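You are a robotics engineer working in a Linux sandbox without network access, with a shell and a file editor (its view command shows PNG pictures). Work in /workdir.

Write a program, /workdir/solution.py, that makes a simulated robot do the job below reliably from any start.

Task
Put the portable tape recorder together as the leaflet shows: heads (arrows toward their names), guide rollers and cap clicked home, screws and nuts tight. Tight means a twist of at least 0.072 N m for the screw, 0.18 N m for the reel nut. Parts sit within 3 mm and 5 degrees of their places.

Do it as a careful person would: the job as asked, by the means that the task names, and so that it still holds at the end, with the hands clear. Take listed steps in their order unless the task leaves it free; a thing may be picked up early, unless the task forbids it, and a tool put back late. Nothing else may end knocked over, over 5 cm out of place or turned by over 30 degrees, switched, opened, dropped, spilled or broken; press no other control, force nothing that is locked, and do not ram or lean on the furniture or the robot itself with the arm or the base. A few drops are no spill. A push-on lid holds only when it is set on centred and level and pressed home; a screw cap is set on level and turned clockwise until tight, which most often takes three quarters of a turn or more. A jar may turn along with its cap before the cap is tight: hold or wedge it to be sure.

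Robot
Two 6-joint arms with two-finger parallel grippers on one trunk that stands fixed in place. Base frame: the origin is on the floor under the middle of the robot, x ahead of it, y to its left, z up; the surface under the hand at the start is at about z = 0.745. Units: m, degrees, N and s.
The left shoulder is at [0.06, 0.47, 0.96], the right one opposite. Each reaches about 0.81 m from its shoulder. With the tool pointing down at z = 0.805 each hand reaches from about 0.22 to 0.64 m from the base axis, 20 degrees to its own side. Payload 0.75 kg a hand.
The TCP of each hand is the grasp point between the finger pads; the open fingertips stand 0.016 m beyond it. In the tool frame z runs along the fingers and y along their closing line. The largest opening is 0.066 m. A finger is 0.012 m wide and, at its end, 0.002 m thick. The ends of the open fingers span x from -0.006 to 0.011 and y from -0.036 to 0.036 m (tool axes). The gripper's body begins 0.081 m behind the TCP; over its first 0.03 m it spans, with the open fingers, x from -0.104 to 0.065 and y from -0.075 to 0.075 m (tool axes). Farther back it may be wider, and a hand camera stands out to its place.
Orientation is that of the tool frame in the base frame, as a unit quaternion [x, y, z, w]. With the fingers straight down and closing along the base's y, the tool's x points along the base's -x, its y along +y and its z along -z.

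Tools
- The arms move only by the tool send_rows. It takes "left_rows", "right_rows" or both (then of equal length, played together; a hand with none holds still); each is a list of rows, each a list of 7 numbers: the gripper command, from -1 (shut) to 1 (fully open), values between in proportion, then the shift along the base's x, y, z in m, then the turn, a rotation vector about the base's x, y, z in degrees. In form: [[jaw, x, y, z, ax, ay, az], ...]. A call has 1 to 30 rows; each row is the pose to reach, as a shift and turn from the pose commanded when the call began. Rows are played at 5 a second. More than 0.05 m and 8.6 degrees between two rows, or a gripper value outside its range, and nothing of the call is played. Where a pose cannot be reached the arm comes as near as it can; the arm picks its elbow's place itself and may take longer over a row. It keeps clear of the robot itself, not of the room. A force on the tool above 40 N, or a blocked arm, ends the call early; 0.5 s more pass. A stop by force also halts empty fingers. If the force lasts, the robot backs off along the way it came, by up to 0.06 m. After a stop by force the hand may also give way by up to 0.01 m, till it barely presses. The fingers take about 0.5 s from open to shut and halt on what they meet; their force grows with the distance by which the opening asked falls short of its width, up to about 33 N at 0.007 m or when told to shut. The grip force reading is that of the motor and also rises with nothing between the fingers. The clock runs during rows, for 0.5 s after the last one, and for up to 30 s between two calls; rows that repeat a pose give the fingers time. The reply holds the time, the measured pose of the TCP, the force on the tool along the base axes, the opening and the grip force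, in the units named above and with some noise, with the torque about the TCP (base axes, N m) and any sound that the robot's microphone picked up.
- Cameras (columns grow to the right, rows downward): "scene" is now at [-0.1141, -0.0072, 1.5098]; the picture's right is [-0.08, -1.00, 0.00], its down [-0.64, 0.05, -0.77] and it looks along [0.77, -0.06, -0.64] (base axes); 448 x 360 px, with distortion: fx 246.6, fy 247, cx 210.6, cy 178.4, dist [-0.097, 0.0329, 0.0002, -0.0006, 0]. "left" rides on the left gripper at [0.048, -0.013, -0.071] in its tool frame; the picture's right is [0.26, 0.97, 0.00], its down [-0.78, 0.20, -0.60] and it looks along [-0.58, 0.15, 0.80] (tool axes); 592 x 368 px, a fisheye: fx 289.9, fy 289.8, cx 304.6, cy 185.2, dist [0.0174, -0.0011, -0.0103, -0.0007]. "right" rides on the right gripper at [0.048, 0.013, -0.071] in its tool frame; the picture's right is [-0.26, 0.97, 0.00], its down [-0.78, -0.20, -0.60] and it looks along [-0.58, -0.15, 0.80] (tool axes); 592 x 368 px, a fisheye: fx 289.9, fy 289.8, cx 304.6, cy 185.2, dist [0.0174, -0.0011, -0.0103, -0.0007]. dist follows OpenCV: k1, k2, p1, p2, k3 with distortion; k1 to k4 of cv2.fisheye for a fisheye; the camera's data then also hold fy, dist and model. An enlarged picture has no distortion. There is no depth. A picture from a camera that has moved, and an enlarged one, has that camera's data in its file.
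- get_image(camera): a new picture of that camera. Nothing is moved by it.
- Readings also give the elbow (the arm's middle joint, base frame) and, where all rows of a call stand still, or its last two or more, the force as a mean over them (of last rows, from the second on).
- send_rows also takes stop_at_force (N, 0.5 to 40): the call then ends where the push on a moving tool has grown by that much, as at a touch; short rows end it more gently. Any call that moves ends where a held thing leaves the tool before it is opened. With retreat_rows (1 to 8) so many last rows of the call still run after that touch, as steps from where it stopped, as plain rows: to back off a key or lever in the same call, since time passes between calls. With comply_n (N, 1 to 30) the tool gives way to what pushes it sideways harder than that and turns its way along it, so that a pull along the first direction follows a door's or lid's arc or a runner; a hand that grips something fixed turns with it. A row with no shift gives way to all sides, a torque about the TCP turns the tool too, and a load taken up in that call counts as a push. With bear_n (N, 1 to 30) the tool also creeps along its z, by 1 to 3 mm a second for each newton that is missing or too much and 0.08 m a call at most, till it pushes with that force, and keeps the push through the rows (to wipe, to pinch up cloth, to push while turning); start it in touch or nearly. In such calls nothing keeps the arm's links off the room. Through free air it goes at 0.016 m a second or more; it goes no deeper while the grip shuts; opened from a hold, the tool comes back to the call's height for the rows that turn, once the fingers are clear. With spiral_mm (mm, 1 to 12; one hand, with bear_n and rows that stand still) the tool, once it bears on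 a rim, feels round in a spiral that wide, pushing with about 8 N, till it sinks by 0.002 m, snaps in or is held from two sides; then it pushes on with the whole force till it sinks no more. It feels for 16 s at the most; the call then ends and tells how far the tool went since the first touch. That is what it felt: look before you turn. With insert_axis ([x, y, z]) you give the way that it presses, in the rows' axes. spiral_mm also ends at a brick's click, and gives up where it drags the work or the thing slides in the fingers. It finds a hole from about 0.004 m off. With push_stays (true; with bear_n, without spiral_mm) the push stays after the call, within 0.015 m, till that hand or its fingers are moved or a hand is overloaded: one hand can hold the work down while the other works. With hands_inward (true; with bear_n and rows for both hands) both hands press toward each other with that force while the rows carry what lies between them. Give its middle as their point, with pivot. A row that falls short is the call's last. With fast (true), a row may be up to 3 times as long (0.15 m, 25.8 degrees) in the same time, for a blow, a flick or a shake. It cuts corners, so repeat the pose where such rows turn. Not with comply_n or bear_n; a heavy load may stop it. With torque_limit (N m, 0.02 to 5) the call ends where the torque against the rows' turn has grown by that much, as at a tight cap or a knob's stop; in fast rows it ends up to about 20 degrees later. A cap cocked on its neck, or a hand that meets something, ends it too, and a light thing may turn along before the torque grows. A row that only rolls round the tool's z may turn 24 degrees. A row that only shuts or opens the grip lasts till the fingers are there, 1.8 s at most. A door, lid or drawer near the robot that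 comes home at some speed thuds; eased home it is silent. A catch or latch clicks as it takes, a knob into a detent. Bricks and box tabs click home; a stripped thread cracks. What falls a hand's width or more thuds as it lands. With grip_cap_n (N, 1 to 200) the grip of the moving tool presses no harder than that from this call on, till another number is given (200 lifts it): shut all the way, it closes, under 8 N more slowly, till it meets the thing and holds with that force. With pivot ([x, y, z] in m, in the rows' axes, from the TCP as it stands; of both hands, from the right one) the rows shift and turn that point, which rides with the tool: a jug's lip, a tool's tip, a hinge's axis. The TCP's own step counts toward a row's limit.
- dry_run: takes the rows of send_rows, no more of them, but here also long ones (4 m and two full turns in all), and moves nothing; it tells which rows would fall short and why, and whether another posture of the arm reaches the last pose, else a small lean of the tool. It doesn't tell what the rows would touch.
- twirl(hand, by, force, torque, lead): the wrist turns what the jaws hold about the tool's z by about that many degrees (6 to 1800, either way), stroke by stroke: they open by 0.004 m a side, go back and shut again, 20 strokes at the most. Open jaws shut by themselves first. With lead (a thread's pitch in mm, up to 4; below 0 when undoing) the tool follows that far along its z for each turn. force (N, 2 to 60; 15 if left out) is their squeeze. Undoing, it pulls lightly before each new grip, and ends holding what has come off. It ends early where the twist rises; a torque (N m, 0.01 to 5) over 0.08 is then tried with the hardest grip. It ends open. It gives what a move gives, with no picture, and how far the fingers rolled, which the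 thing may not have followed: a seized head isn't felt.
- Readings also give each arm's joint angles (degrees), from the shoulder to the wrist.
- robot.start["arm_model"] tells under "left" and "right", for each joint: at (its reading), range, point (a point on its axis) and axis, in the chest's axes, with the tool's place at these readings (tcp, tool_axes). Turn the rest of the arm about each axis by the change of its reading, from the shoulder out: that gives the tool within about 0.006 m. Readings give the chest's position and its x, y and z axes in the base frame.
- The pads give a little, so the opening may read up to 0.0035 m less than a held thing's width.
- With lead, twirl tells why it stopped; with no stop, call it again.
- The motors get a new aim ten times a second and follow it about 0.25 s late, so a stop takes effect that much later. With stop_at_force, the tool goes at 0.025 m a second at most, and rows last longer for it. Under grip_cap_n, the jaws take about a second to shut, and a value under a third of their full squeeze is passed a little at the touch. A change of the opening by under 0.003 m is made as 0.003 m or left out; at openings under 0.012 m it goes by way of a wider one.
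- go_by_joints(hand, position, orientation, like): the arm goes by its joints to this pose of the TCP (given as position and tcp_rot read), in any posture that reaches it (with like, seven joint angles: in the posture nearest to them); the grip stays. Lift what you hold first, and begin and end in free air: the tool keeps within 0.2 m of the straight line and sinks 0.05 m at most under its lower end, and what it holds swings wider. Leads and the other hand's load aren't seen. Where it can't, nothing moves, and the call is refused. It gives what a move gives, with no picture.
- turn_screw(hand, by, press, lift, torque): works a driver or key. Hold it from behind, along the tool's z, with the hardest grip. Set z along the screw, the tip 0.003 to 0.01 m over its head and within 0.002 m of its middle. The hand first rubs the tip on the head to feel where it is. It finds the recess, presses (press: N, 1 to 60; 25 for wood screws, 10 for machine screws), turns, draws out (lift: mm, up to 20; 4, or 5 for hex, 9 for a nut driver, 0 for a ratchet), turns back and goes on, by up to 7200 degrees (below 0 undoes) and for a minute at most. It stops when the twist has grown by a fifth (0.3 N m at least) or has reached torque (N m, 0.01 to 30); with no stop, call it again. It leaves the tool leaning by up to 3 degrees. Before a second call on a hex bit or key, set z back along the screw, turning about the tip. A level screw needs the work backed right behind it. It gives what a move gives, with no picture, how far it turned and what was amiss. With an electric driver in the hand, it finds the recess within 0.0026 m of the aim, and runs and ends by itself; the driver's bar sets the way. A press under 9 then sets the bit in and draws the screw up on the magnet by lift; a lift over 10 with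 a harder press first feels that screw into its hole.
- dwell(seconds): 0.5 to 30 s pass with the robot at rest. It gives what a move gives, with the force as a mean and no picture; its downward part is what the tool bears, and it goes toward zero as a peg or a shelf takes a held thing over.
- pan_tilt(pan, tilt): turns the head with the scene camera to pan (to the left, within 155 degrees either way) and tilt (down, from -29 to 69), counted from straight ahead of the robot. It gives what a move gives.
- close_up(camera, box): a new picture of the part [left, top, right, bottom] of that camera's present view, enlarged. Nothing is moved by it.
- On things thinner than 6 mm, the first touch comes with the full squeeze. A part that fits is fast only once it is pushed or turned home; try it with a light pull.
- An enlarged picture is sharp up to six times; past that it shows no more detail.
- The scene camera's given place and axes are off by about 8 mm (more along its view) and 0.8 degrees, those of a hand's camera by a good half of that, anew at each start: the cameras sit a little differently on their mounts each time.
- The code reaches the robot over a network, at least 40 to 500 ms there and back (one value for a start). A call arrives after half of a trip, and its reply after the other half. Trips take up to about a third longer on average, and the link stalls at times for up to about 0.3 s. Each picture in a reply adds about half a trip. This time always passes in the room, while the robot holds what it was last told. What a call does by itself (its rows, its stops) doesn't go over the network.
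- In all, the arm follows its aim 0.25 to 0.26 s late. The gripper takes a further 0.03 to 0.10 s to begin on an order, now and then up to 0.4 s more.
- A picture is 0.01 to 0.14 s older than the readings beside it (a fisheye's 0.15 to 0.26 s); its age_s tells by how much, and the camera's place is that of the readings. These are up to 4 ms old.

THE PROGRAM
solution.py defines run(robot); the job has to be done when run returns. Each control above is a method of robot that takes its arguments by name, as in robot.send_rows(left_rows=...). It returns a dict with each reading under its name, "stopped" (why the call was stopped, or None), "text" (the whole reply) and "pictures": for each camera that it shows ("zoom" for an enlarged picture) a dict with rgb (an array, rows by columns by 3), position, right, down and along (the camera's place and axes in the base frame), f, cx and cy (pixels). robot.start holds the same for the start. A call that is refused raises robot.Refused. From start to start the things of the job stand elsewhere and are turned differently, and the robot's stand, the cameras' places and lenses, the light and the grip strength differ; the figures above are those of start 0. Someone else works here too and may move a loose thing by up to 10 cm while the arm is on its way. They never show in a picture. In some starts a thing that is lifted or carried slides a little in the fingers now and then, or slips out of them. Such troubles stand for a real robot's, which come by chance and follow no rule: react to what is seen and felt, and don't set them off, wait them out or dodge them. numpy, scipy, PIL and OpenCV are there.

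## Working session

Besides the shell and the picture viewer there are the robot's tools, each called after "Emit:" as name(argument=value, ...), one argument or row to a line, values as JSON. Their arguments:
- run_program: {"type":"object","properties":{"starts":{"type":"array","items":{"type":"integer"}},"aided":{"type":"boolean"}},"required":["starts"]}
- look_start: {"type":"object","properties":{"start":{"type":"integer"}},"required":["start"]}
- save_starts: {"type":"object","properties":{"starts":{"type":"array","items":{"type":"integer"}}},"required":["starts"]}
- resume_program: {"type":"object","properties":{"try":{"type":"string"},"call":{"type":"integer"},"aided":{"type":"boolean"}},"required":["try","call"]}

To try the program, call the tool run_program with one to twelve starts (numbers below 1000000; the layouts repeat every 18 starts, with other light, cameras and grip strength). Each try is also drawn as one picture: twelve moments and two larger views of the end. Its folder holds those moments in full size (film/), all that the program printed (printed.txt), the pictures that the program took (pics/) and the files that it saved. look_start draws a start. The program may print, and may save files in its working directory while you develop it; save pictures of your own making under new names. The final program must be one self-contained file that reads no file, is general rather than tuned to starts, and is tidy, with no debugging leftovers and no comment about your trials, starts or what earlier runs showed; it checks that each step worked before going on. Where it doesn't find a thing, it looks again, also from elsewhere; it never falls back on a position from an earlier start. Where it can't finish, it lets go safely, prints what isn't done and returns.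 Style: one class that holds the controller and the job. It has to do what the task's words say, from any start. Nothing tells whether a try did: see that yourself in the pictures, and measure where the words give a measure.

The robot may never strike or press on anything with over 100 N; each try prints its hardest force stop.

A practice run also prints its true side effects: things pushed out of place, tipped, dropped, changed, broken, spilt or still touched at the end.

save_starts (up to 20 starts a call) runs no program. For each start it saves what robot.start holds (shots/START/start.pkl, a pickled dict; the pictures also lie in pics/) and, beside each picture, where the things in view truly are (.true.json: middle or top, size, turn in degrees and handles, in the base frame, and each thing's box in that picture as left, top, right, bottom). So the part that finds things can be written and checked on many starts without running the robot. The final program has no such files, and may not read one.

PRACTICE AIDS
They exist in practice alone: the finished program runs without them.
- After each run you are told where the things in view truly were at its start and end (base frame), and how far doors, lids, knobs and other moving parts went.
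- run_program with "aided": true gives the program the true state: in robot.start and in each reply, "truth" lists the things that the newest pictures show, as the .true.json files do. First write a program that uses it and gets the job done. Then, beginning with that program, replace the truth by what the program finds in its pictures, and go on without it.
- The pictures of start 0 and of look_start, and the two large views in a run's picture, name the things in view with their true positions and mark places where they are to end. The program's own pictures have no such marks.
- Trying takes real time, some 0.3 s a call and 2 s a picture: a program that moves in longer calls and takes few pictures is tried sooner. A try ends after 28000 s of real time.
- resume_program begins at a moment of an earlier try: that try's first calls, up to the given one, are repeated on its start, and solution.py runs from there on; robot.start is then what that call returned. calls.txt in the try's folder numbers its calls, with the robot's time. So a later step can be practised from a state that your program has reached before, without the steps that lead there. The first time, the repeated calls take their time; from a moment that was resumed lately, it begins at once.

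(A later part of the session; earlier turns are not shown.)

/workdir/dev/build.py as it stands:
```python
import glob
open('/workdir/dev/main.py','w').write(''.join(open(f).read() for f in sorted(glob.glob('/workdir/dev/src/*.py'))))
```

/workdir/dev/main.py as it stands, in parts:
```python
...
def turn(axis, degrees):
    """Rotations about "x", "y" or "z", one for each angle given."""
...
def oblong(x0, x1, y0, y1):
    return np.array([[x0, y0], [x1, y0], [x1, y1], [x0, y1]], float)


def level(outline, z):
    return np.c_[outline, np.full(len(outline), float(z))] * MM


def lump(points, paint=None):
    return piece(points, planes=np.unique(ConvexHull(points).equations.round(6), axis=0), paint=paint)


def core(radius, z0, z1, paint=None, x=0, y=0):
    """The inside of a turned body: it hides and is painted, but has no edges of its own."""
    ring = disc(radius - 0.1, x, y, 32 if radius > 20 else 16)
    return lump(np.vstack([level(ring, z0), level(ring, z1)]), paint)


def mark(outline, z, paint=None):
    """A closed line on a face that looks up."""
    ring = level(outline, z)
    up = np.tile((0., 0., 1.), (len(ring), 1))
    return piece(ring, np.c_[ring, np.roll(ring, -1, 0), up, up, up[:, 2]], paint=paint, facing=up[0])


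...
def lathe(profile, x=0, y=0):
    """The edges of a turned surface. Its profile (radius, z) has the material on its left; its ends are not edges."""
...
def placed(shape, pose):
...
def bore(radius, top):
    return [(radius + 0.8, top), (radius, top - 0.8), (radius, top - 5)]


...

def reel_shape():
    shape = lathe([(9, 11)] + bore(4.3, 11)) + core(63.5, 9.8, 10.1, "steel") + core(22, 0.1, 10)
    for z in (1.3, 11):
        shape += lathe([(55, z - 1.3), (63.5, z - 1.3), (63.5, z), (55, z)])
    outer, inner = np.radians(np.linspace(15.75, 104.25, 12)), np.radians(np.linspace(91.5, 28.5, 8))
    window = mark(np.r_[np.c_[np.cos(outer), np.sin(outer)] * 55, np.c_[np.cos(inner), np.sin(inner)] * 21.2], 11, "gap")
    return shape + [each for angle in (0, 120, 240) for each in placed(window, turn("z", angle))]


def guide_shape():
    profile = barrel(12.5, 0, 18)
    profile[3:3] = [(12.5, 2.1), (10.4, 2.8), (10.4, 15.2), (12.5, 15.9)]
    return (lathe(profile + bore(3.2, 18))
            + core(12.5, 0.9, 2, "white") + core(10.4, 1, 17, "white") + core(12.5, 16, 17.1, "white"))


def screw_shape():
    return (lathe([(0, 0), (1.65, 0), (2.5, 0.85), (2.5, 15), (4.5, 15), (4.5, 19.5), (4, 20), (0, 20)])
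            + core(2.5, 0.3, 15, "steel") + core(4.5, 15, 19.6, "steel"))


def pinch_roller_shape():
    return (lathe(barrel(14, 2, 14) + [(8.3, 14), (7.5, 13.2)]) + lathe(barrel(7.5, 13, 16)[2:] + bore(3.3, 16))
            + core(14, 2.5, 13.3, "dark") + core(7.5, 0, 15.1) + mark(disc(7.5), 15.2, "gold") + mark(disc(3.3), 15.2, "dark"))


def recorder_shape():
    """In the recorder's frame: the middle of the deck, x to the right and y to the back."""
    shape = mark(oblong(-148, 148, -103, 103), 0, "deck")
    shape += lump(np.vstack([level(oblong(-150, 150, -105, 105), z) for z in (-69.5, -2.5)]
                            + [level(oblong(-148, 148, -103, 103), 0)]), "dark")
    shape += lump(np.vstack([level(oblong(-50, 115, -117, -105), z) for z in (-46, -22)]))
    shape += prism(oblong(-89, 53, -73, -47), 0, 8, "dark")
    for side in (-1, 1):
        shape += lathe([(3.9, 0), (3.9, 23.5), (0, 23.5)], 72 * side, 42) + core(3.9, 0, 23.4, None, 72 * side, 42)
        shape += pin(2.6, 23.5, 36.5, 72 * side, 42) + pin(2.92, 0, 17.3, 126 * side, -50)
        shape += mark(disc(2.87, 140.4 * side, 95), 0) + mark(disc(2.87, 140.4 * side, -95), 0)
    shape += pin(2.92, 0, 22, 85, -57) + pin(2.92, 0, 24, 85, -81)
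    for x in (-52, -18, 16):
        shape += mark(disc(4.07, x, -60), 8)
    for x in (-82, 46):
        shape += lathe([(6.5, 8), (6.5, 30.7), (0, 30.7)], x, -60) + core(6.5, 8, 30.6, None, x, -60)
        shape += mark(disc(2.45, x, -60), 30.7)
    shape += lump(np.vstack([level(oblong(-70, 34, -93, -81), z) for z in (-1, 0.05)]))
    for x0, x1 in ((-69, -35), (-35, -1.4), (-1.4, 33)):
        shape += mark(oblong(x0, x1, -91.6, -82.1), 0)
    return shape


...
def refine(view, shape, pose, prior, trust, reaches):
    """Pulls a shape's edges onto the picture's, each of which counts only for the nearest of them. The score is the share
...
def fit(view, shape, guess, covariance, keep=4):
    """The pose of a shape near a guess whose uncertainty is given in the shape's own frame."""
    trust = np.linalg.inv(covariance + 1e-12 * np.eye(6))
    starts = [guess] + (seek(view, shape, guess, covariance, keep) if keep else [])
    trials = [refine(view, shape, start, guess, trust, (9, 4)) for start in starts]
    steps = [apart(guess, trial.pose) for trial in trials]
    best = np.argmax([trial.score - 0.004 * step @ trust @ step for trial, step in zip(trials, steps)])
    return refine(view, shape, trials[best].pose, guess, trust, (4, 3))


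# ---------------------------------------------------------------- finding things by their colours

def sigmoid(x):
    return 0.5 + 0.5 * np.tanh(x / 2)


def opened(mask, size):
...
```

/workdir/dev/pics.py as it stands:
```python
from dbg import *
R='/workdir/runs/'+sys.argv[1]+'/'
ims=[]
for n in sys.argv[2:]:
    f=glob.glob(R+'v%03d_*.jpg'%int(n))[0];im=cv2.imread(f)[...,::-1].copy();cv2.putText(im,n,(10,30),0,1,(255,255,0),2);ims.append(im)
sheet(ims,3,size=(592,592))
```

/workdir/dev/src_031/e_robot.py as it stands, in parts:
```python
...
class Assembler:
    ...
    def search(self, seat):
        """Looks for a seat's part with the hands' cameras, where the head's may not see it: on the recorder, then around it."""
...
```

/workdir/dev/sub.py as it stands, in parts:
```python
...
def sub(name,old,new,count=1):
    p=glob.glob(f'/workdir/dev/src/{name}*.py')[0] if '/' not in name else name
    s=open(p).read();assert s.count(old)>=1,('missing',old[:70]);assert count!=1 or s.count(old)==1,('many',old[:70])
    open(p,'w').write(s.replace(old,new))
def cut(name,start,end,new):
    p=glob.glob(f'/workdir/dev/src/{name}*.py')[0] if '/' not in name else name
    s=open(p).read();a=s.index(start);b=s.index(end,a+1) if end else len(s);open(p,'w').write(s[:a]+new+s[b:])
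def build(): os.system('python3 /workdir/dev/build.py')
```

View /workdir/dev/m.png

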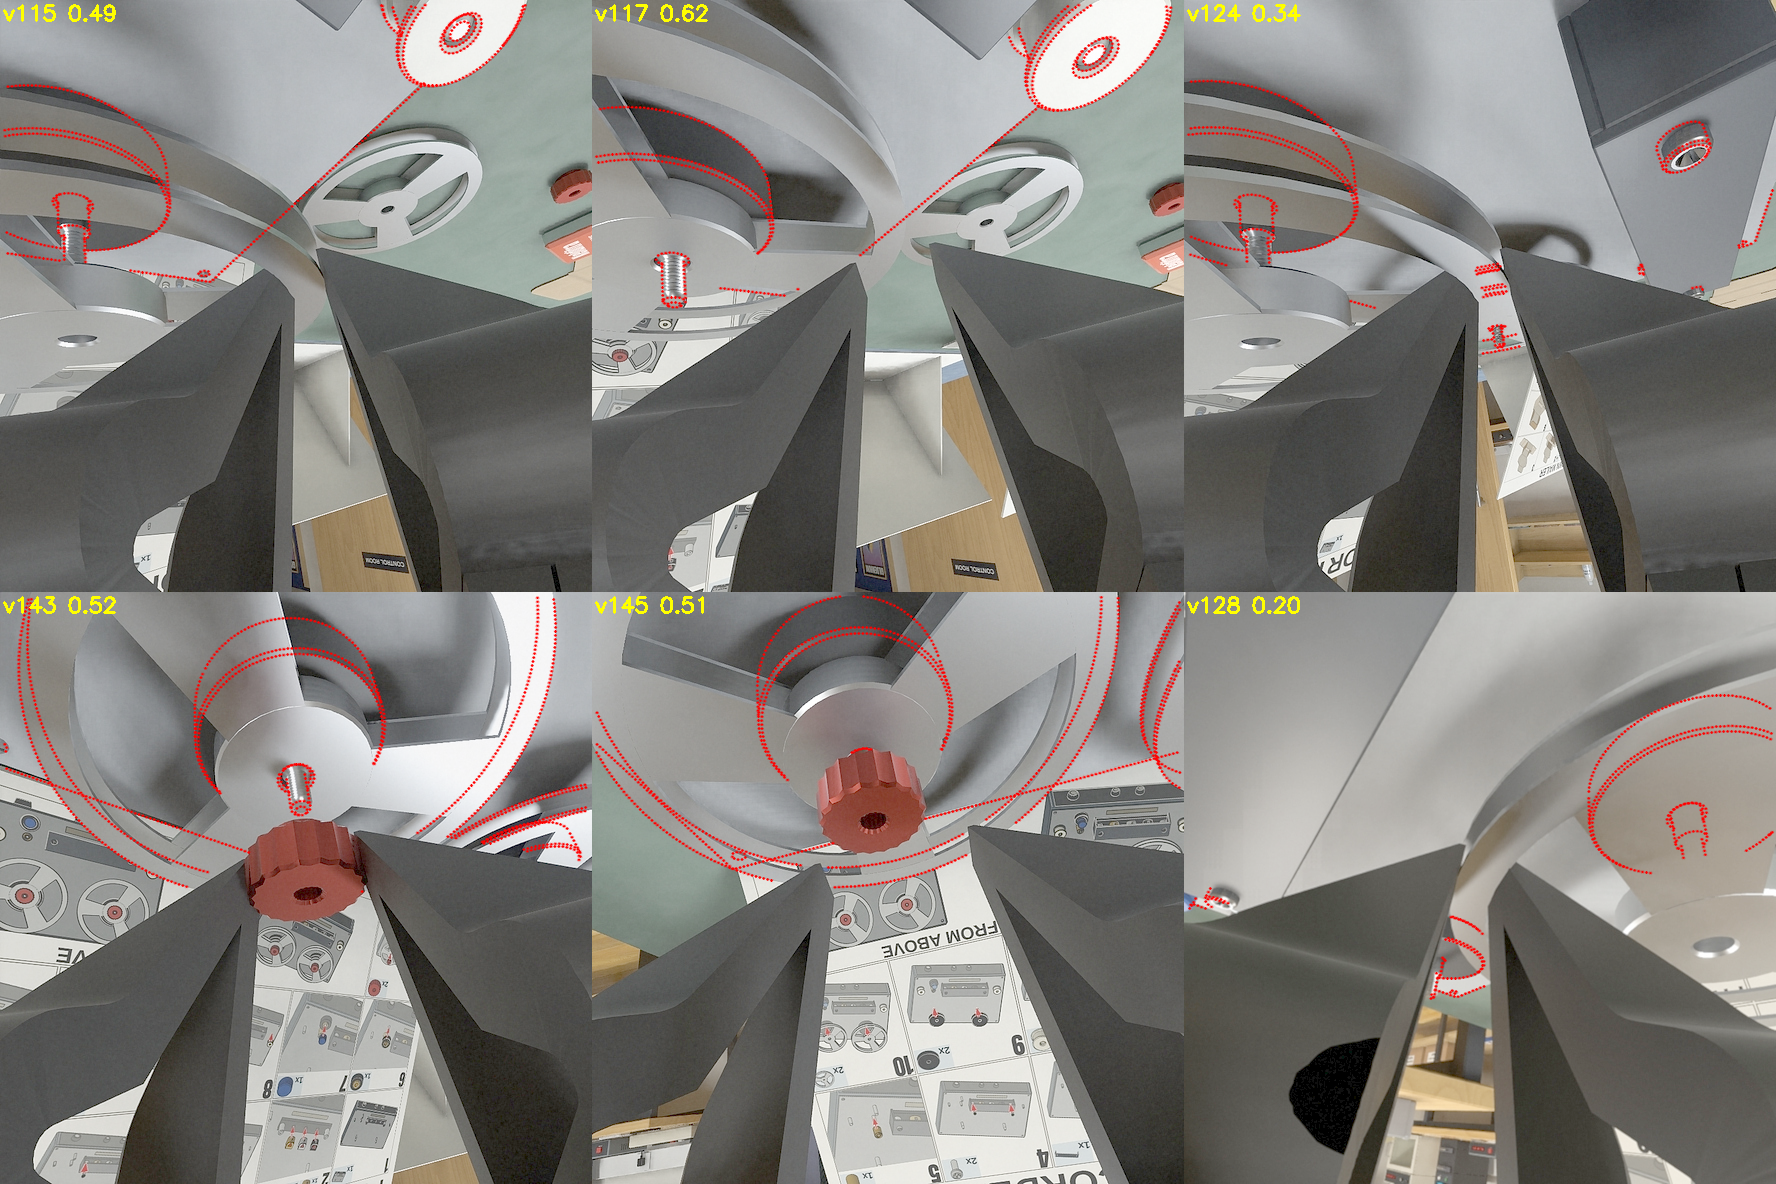

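```bash
cd /workdir/dev; grep -E " spot |SURVEY" ../runs/031_start{181,182,187,190,197}/log.txt | sed 's/.*start//; s/log.txt://; s/err.*//' | cut -c1-80 | head -60; python3 - <<'E'
import glob,re,numpy as np,collections
by=collections.defaultdict(list);gaps=collections.defaultdict(list)
for f in sorted(glob.glob('/workdir/runs/031*/log.txt')+glob.glob('/workdir/runs/029*/log.txt')):
    name=''
    for l in open(f):
        m=re.search(r'TAKE (.*?) (left|right)',l)
        if m: name=m[1]
        m=re.search(r'held ([\d. ]+) grip at.*gap ([\d.]+)',l)
        if m: by[name].append(max(map(float,m[1].split())));gaps[name].append(float(m[2]))
for k,x in by.items(): print(k,len(x),np.sort(x)[:7],np.median(x),'gap',np.sort(gaps[k])[[0,1,2,5]],np.median(gaps[k]),max(gaps[k]))
E
```

```text
181/    12   spot 0.09 [566.2  11.5 824. ] -86.67
181/    86 SURVEY 19 rec [556.8   6.8 814. ] -86.01 
181/  1403   spot 0.72 [566.5  11.3 823.8] -86.62
181/  1403 SURVEY 19 rec [556.9   6.8 813.9] -86.28 
181/  1571   spot 0.71 [566.4  11.3 823.9] -86.65
181/  1571 SURVEY 19 rec [556.9   6.8 814. ] -86.27 
182/    12   spot 0.15 [515.8 -72.3 817.2] -90.76
182/    85 SURVEY 19 rec [518.5 -57.7 814.3] -90.63 
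182/  1525   spot 0.68 [515.7 -72.3 817.6] -90.7
182/  1525 SURVEY 19 rec [520.6 -58.3 814.7] -90.78 
187/    12   spot 0.13 [518.5 -56.4 814.5] -90.58
187/    83 SURVEY 19 rec [519.6 -49.8 814. ] -89.67 
187/   338   spot 0.87 [518.8 -56.4 814.1] -90.53
187/   338 SURVEY 19 rec [518.2 -50.9 813.5] -89.82 
187/  1582   spot 0.73 [519.3 -56.5 813.6] -90.53
187/  1582 SURVEY 19 rec [518.6 -51.  812.9] -89.82 
187/  1801   spot 0.71 [519.5 -56.6 813.5] -90.57
187/  1801 SURVEY 18 rec [520.2 -51.2 812.7] -90.34 
187/  1948   spot 0.72 [519.4 -56.5 813.6] -90.54
187/  1948 SURVEY 19 rec [520.2 -51.2 812.7] -90.34 
187/  1985   spot 0.72 [519.3 -56.5 813.7] -90.54
187/  1985 SURVEY 18 rec [520.2 -51.2 812.7] -90.34 
187/  2139   spot 0.72 [519.3 -56.5 813.8] -90.55
187/  2139 SURVEY 18 rec [520.2 -51.2 812.7] -90.34 
190/    12   spot 0.11 [671.6 112.5 815.4] -94.51
190/    84 SURVEY 19 rec [666.3  97.8 814.1] -94.52 
190/   260   spot 0.16 [629.  111.2 814.7] -90.46
190/   260 SURVEY 19 rec [623.7  96.5 814. ] -90.47 
190/   341   spot 0.08 [541.5  96.6 815.1] -89.21
190/   341 SURVEY 19 rec [536.2  82.  814.2] -89.22 
190/  1892   spot 0.78 [540.8  96.8 815.8] -89.08
190/  1892 SURVEY 19 rec [536.8  81.9 814.9] -89.4 
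197/    12   spot 0.08 [541.8  -5.5 807.9] -92.75
197/    84 SURVEY 19 rec [533.4 -10.8 814.1] -93.37 
197/   693   spot 0.68 [542.   -5.6 807.5] -92.78
197/   693 SURVEY 19 rec [533.8 -13.2 813.7] -93.37 
197/   819   spot 0.74 [542.1  -5.6 807.4] -92.74
197/   819 SURVEY 19 rec [534.  -13.6 813.5] -93.35 
197/   857   spot 0.73 [542.1  -5.6 807.4] -92.74
197/   857 SURVEY 19 rec [534.  -13.6 813.5] -93.35 
197/   857   spot 0.73 [542.1  -5.6 807.5] -92.75
197/   857 SURVEY 19 rec [534.  -13.6 813.5] -93.35 
erase head 112 [0.6  0.62 0.66 0.68 0.69 0.69 0.7 ] 0.89 gap [15.1 15.2 16.4 16.5] 16.6 16.8
record head 106 [0.59 0.61 0.63 0.64 0.66 0.68 0.69] 0.86 gap [16.4 16.4 16.4 16.5] 16.6 16.8
playback head 110 [0.54 0.63 0.68 0.68 0.69 0.7  0.7 ] 0.86 gap [16.3 16.5 16.5 16.5] 16.6 16.8
head cover 50 [0.78 0.84 0.85 0.86 0.87 0.88 0.88] 0.93 gap [32.5 32.5 32.5 32.5] 32.6 32.8
screw 123 [0.46 0.52 0.55 0.56 0.56 0.56 0.56] 0.68 gap [7.7 7.7 7.7 7.7] 7.8 8.0
capstan sleeve 35 [0.78 0.78 0.79 0.8  0.81 0.81 0.82] 0.88 gap [11.7 11.7 11.7 11.8] 11.9 12.5
pinch roller 44 [0.24 0.25 0.26 0.26 0.27 0.28 0.3 ] 0.835 gap [22.  22.  22.  22.3] 26.5 26.9
roller cap 61 [0.74 0.8  0.8  0.8  0.8  0.81 0.82] 0.89 gap [16.3 16.3 16.3 16.3] 16.6 17.0
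guide roller 108 [0.69 0.71 0.71 0.75 0.76 0.77 0.77] 0.88 gap [21.8 21.8 22.1 22.1] 23.0 23.8
reel table 77 [0.81 0.85 0.87 0.88 0.89 0.89 0.9 ] 0.95 gap [51.  51.  51.1 51.2] 52.1 52.8
empty reel 88 [0.67 0.7  0.7  0.75 0.78 0.78 0.78] 0.85 gap [7.4 7.4 7.5 7.5] 7.7 7.9
reel nut 72 [0.56 0.57 0.58 0.59 0.59 0.59 0.6 ] 0.69 gap [25.1 25.1 25.2 25.2] 25.4 25.9
```

```bash
cd /workdir/dev; grep -v "##" ../runs/031_start181/log.txt | awk '/MISHAP pinch/{c++} c>=1' | head -42 | cut -c1-170; python3 pics.py 031_start181 79 80 81 82 83 84
```

```text
  1396 MISHAP pinch roller: stopped in row 10 (right hand): the held thing left the tool; the commanded pose is now the measured one
  1396    in ['run', 'advance', 'insert', 'offer', 'travel', 'glide']
  1397   grip 10.0 -> 10.1 0.1
  1403 overview [1919  691] -> v080
  1403   spot 0.72 [566.5  11.3 823.8] -86.62
  1403   things 0.74 block:1.44 emeel:1.43 emeel:1.34 reble:1.46 reble:1.43 scver:1.22 guler:1.34 guler:1.32 piler:1.32 renut:1.35 renut:1.34 rocap:1.33
  1403 SURVEY 19 rec [556.9   6.8 813.9] -86.28 err [ 1.   0.  -0.1 -2.2 -0.5  1.9] [ 0.9 -0.1  0.3 -2.5 -2.  -3.3] [  3.8 -19.2  -0.6  -0.   -0.1   0.4] cpu 110.46 MB 29
  1403 ===== pinch roller 7 insert
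  1403 state at call 840
  1403 TAKE pinch roller right lean 20 cost 0.2 rise 0.0 last True end [481.6 -83.3 814. ] -136 0 tilts 20 20 cpu 110.68
  1422 look right -> v081
  1422   rest pinch roller True 0.77 0.65 moved [-6.7 -0.3 -0.5] at [ 430.7 -213.7  752. ] tilt 0.33
  1426   settle 2 calls, miss [ 0.4  0.4 -0.2] of 1.5 Fz 2.0
  1426 look right -> v082
  1430   settle 3 calls, miss [-0.1  0.3 -1. ] of 0.6 Fz 1.4
  1440   settle 11 calls, miss [ 0.4 -0.2  2.5] of 0.6 Fz 9.5
  1440   second 0.45 [ 0.2  0.   1.7  0.5  0.4 -0.1]
  1441   grip 0 -> 22.3 33.0
  1447 look right -> v083
  1447   held 0.26 0.25 grip at [ 6.1  0.  15.8] slid [0. 0. 0.] [0. 0. 0.] gap 22.3
  1447   rec True 0.84 231 [ 0.4 -0.1  0.3 -0.2 -0.1 -0. ]
  1452   settle 4 calls, miss [ 0.7  0.  -1.4] of 1 Fz 0.2
  1452 look right -> v084
  1452   held 0.22 0.25 grip at [ 6.1  0.  15.8] slid [0. 0. 0.] [0. 0. 0.] gap 22.3
  1452   rec True 0.84 222 [-0.   0.1  0.2 -0.1  0.  -0. ]
  1460   settle 8 calls, miss [ 0.1 -0.4 -0.5] of 0.5 Fz -2.1
  1464     creep False 4 0.1 -0.4 3.0 | [-0.9  0.4 24.4] 0.8 F [-1. -1.  1.]
  1468     creep False 4 0.3 0.9 3.2 | [ 0.   1.2 23.2] 0.6 F [-2. -4.  6.]
  1469     slide 3 push 0 [-0.   1.2 22.9] 0.4 F [-2. -3.  8.]
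  1473     slide 17 push 3 [ 0.8  1.  22.6] 0.2 F [-3. -3.  7.]
  1474     slide 3 push 0 [ 0.9  1.5 22.5] 0.3 F [-5. -5. 12.]
  1479     slide 17 push 3 [ 1.6  1.4 22.2] 0.2 F [-3. -5.  5.]
  1480     slide 3 push 0 [ 1.6  2.1 22. ] 0.3 F [-2. -3. 10.]
  1484     slide 17 push 3 [ 2.7  2.3 21.5] 0.2 F [-5. -4.  5.]
  1486     slide 3 push 0 [ 2.2  3.3 21.8] 0.4 F [-4. -5.  8.]
  1489 look right -> v085
  1489   held 0.23 0.24 grip at [ 6.1  0.  15.8] slid [0. 0. 0.] [0. 0. 0.] gap 22.3
  1489   rec True 0.80 252 [ 0.1 -0.   0.2 -0.1 -0.  -0. ]
  1496   settle 6 calls, miss [-0.2  0.3  0.3] of 1 Fz -1.8
  1497 look right -> v086
  1497   held 0.26 0.27 grip at [ 6.1  0.  15.8] slid [0. 0. 0.] [0. 0. 0.] gap 22.3
  1497   rec True 0.80 236 [-0.2 -0.1 -0.1 -0.  -0.   0. ]
```

View /workdir/dev/m.png

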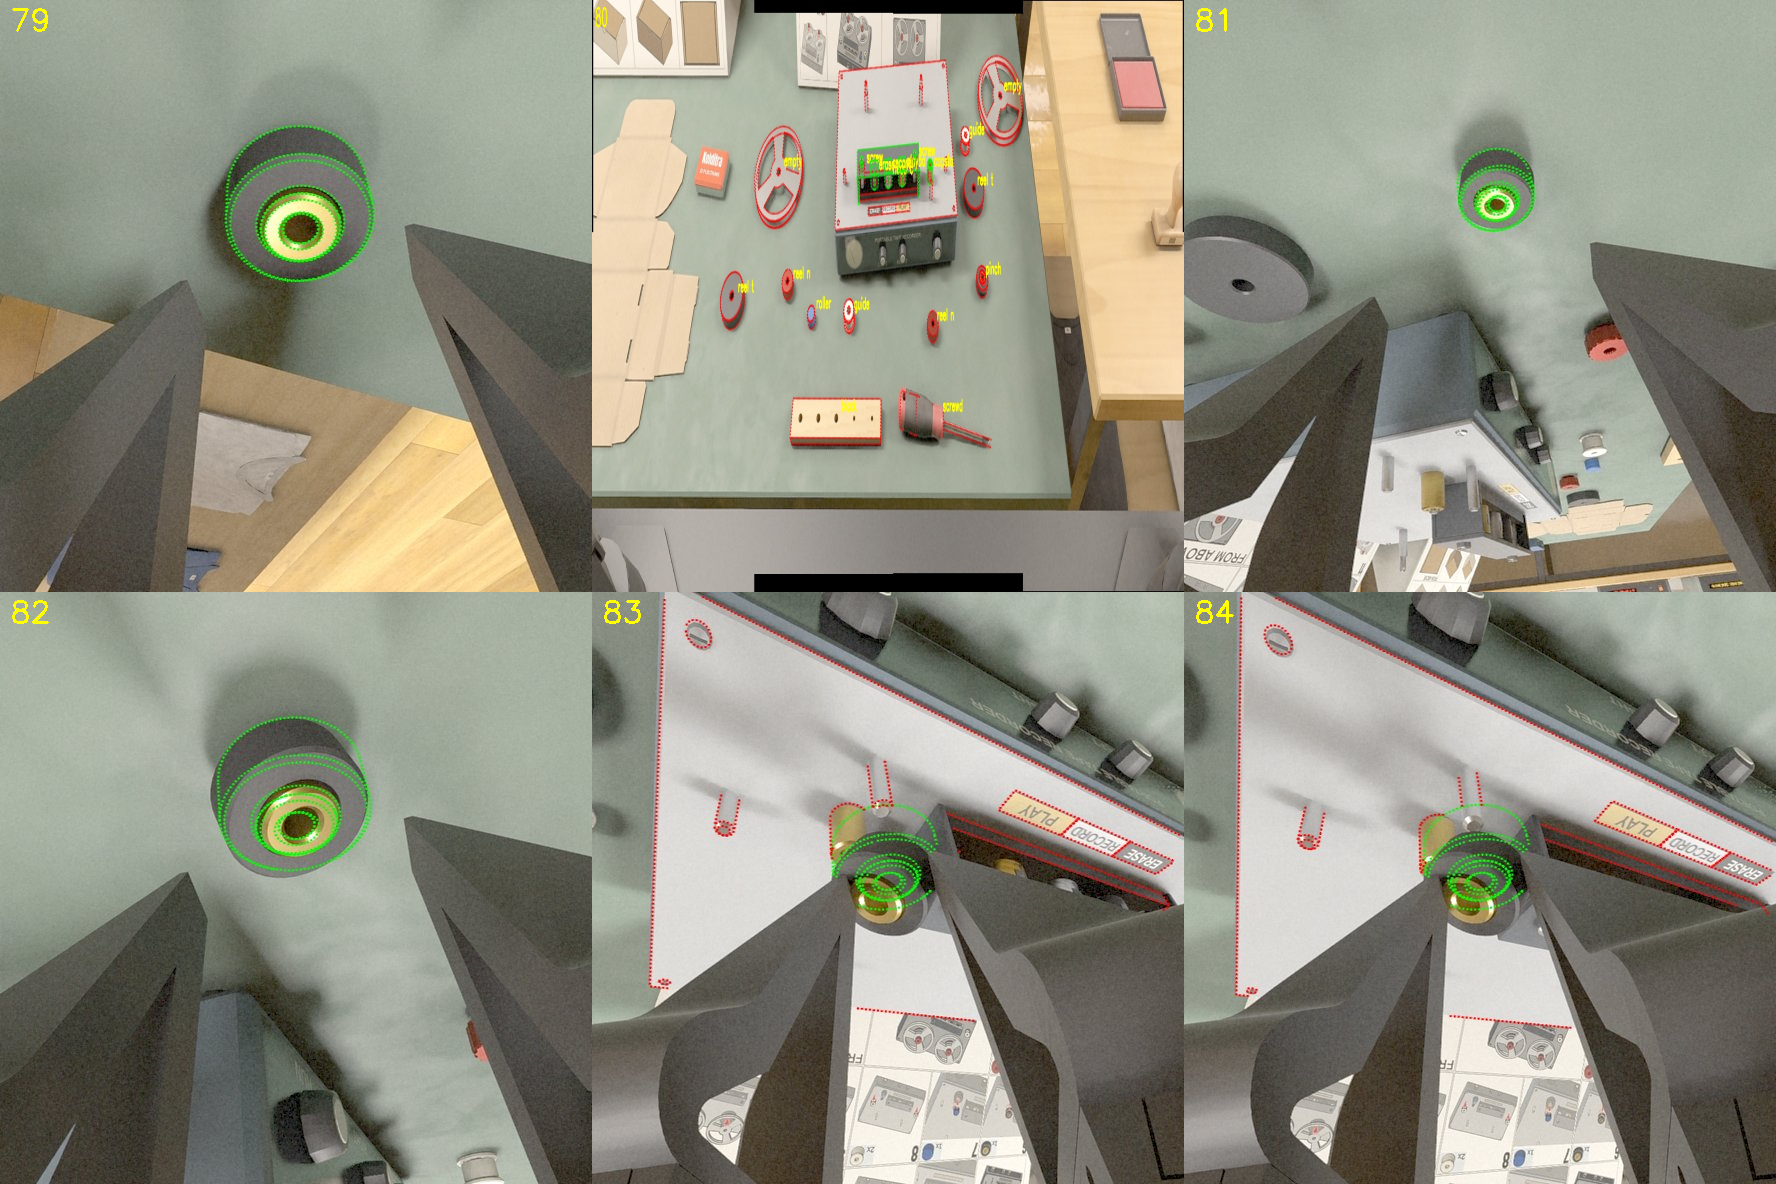

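```bash
cd /workdir/dev; cat sub.py; cat > e1.py <<'E'
from sub import *
# --- shapes
cut('b_shapes','def screw_shape():','def pinch_roller_shape','''def screw_shape():
    return (lathe([(0, 0), (1.5, 0), (2.3, 1.2), (2.3, 15.8), (4.35, 15.8), (4.35, 18.75), (3.65, 20), (2.8, 20), (0, 17)])
            + core(2.3, 0.3, 15.8, "steel") + core(4.5, 15.8, 18.7, "steel") + core(3.7, 18.7, 19.9, "steel"))


''')
cut('b_shapes','def reel_shape():','def guide_shape','''def reel_shape():
    """Its painted disc is too thin to hide anything; its hub, spokes and rim do that."""
    def arc(radius, first, last, count):
        angles = np.radians(np.linspace(first, last, count))
        return radius * np.c_[np.cos(angles), np.sin(angles)]

    shape = lathe([(9, 11)] + bore(4.3, 11)) + core(63.5, 9.8, 10.1, "steel") + core(22, 0.1, 10)
    for z in (1.3, 11):
        shape += lathe([(55, z - 1.3), (63.5, z - 1.3), (63.5, z), (55, z)])
    third = mark(np.r_[arc(55, 15.75, 104.25, 12), arc(21.2, 91.5, 28.5, 8)], 11, "gap")
    spoke = np.r_[arc(55, -15.5, 15.5, 2), arc(21, -28, 28, 2)]
    for outline in (spoke, *(np.r_[arc(63.3, angle, angle + 30, 4), arc(56, angle, angle + 30, 2)] for angle in range(0, 120, 30))):
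        third += lump(np.vstack([level(outline, z) for z in (0.1, 10.9)]))
    return shape + [each for angle in (0, 120, 240) for each in placed(third, turn("z", angle))]


''')
sub('b_shapes','''    shape += lump(np.vstack([level(oblong(-50, 115, -117, -105), z) for z in (-46, -22)]))
''','''    for x in (-38, 3, 100):
        shape += lump(np.vstack([level(oblong(x - 12, x + 12, -117, -105), z) for z in (-46, -22)]))
''')
# --- vision
sub('c_vision','''    return refine(view, shape, trials[best].pose, guess, trust, (4, 3))
''','''    return refine(view, shape, trials[best].pose, guess, trust, (4, 3))


def fit_either(view, shape, guess, likely, possible, keep=4):
    """Fits a shape within its likely uncertainty, unless it shows poorly there and clearly better within a wider one."""
    found = fit(view, shape, guess, likely, keep)
    other = fit(view, shape, guess, possible, 6) if found.score < 0.62 else found
    return other if other.score > max(found.score + 0.12, 0.5) else found
''')
build()
E
python3 e1.py; python3 t_reelrec.py 4; grep -n "landmarks" main.py
```

```text
"""usage: from sub import sub; sub('e_robot', old, new)"""
import glob,os
def sub(name,old,new,count=1):
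    p=glob.glob(f'/workdir/dev/src/{name}*.py')[0] if '/' not in name else name
    s=open(p).read();assert s.count(old)>=1,('missing',old[:70]);assert count!=1 or s.count(old)==1,('many',old[:70])
    open(p,'w').write(s.replace(old,new))
def cut(name,start,end,new):
    p=glob.glob(f'/workdir/dev/src/{name}*.py')[0] if '/' not in name else name
    s=open(p).read();a=s.index(start);b=s.index(end,a+1) if end else len(s);open(p,'w').write(s[:a]+new+s[b:])
def build(): os.system('python3 /workdir/dev/build.py')
1 1 [0.59 0.68 0.69 0.71 0.73 0.73 0.74 0.76 0.76 0.77 0.79 0.8  0.8  0.82 0.83 0.85]
1 0 [0.68 0.71 0.74 0.75 0.75 0.75 0.76 0.79]
0 1 [0.64 0.67 0.67 0.68 0.68 0.69 0.75 0.81]
0 0 [0.67 0.68 0.72 0.79]
1238:    def landmarks(self):
1490:        hand, joints, (things, shape) = view.hand, self.joints(view.hand), self.landmarks()
1543:        shape = self.landmarks()[1]
```

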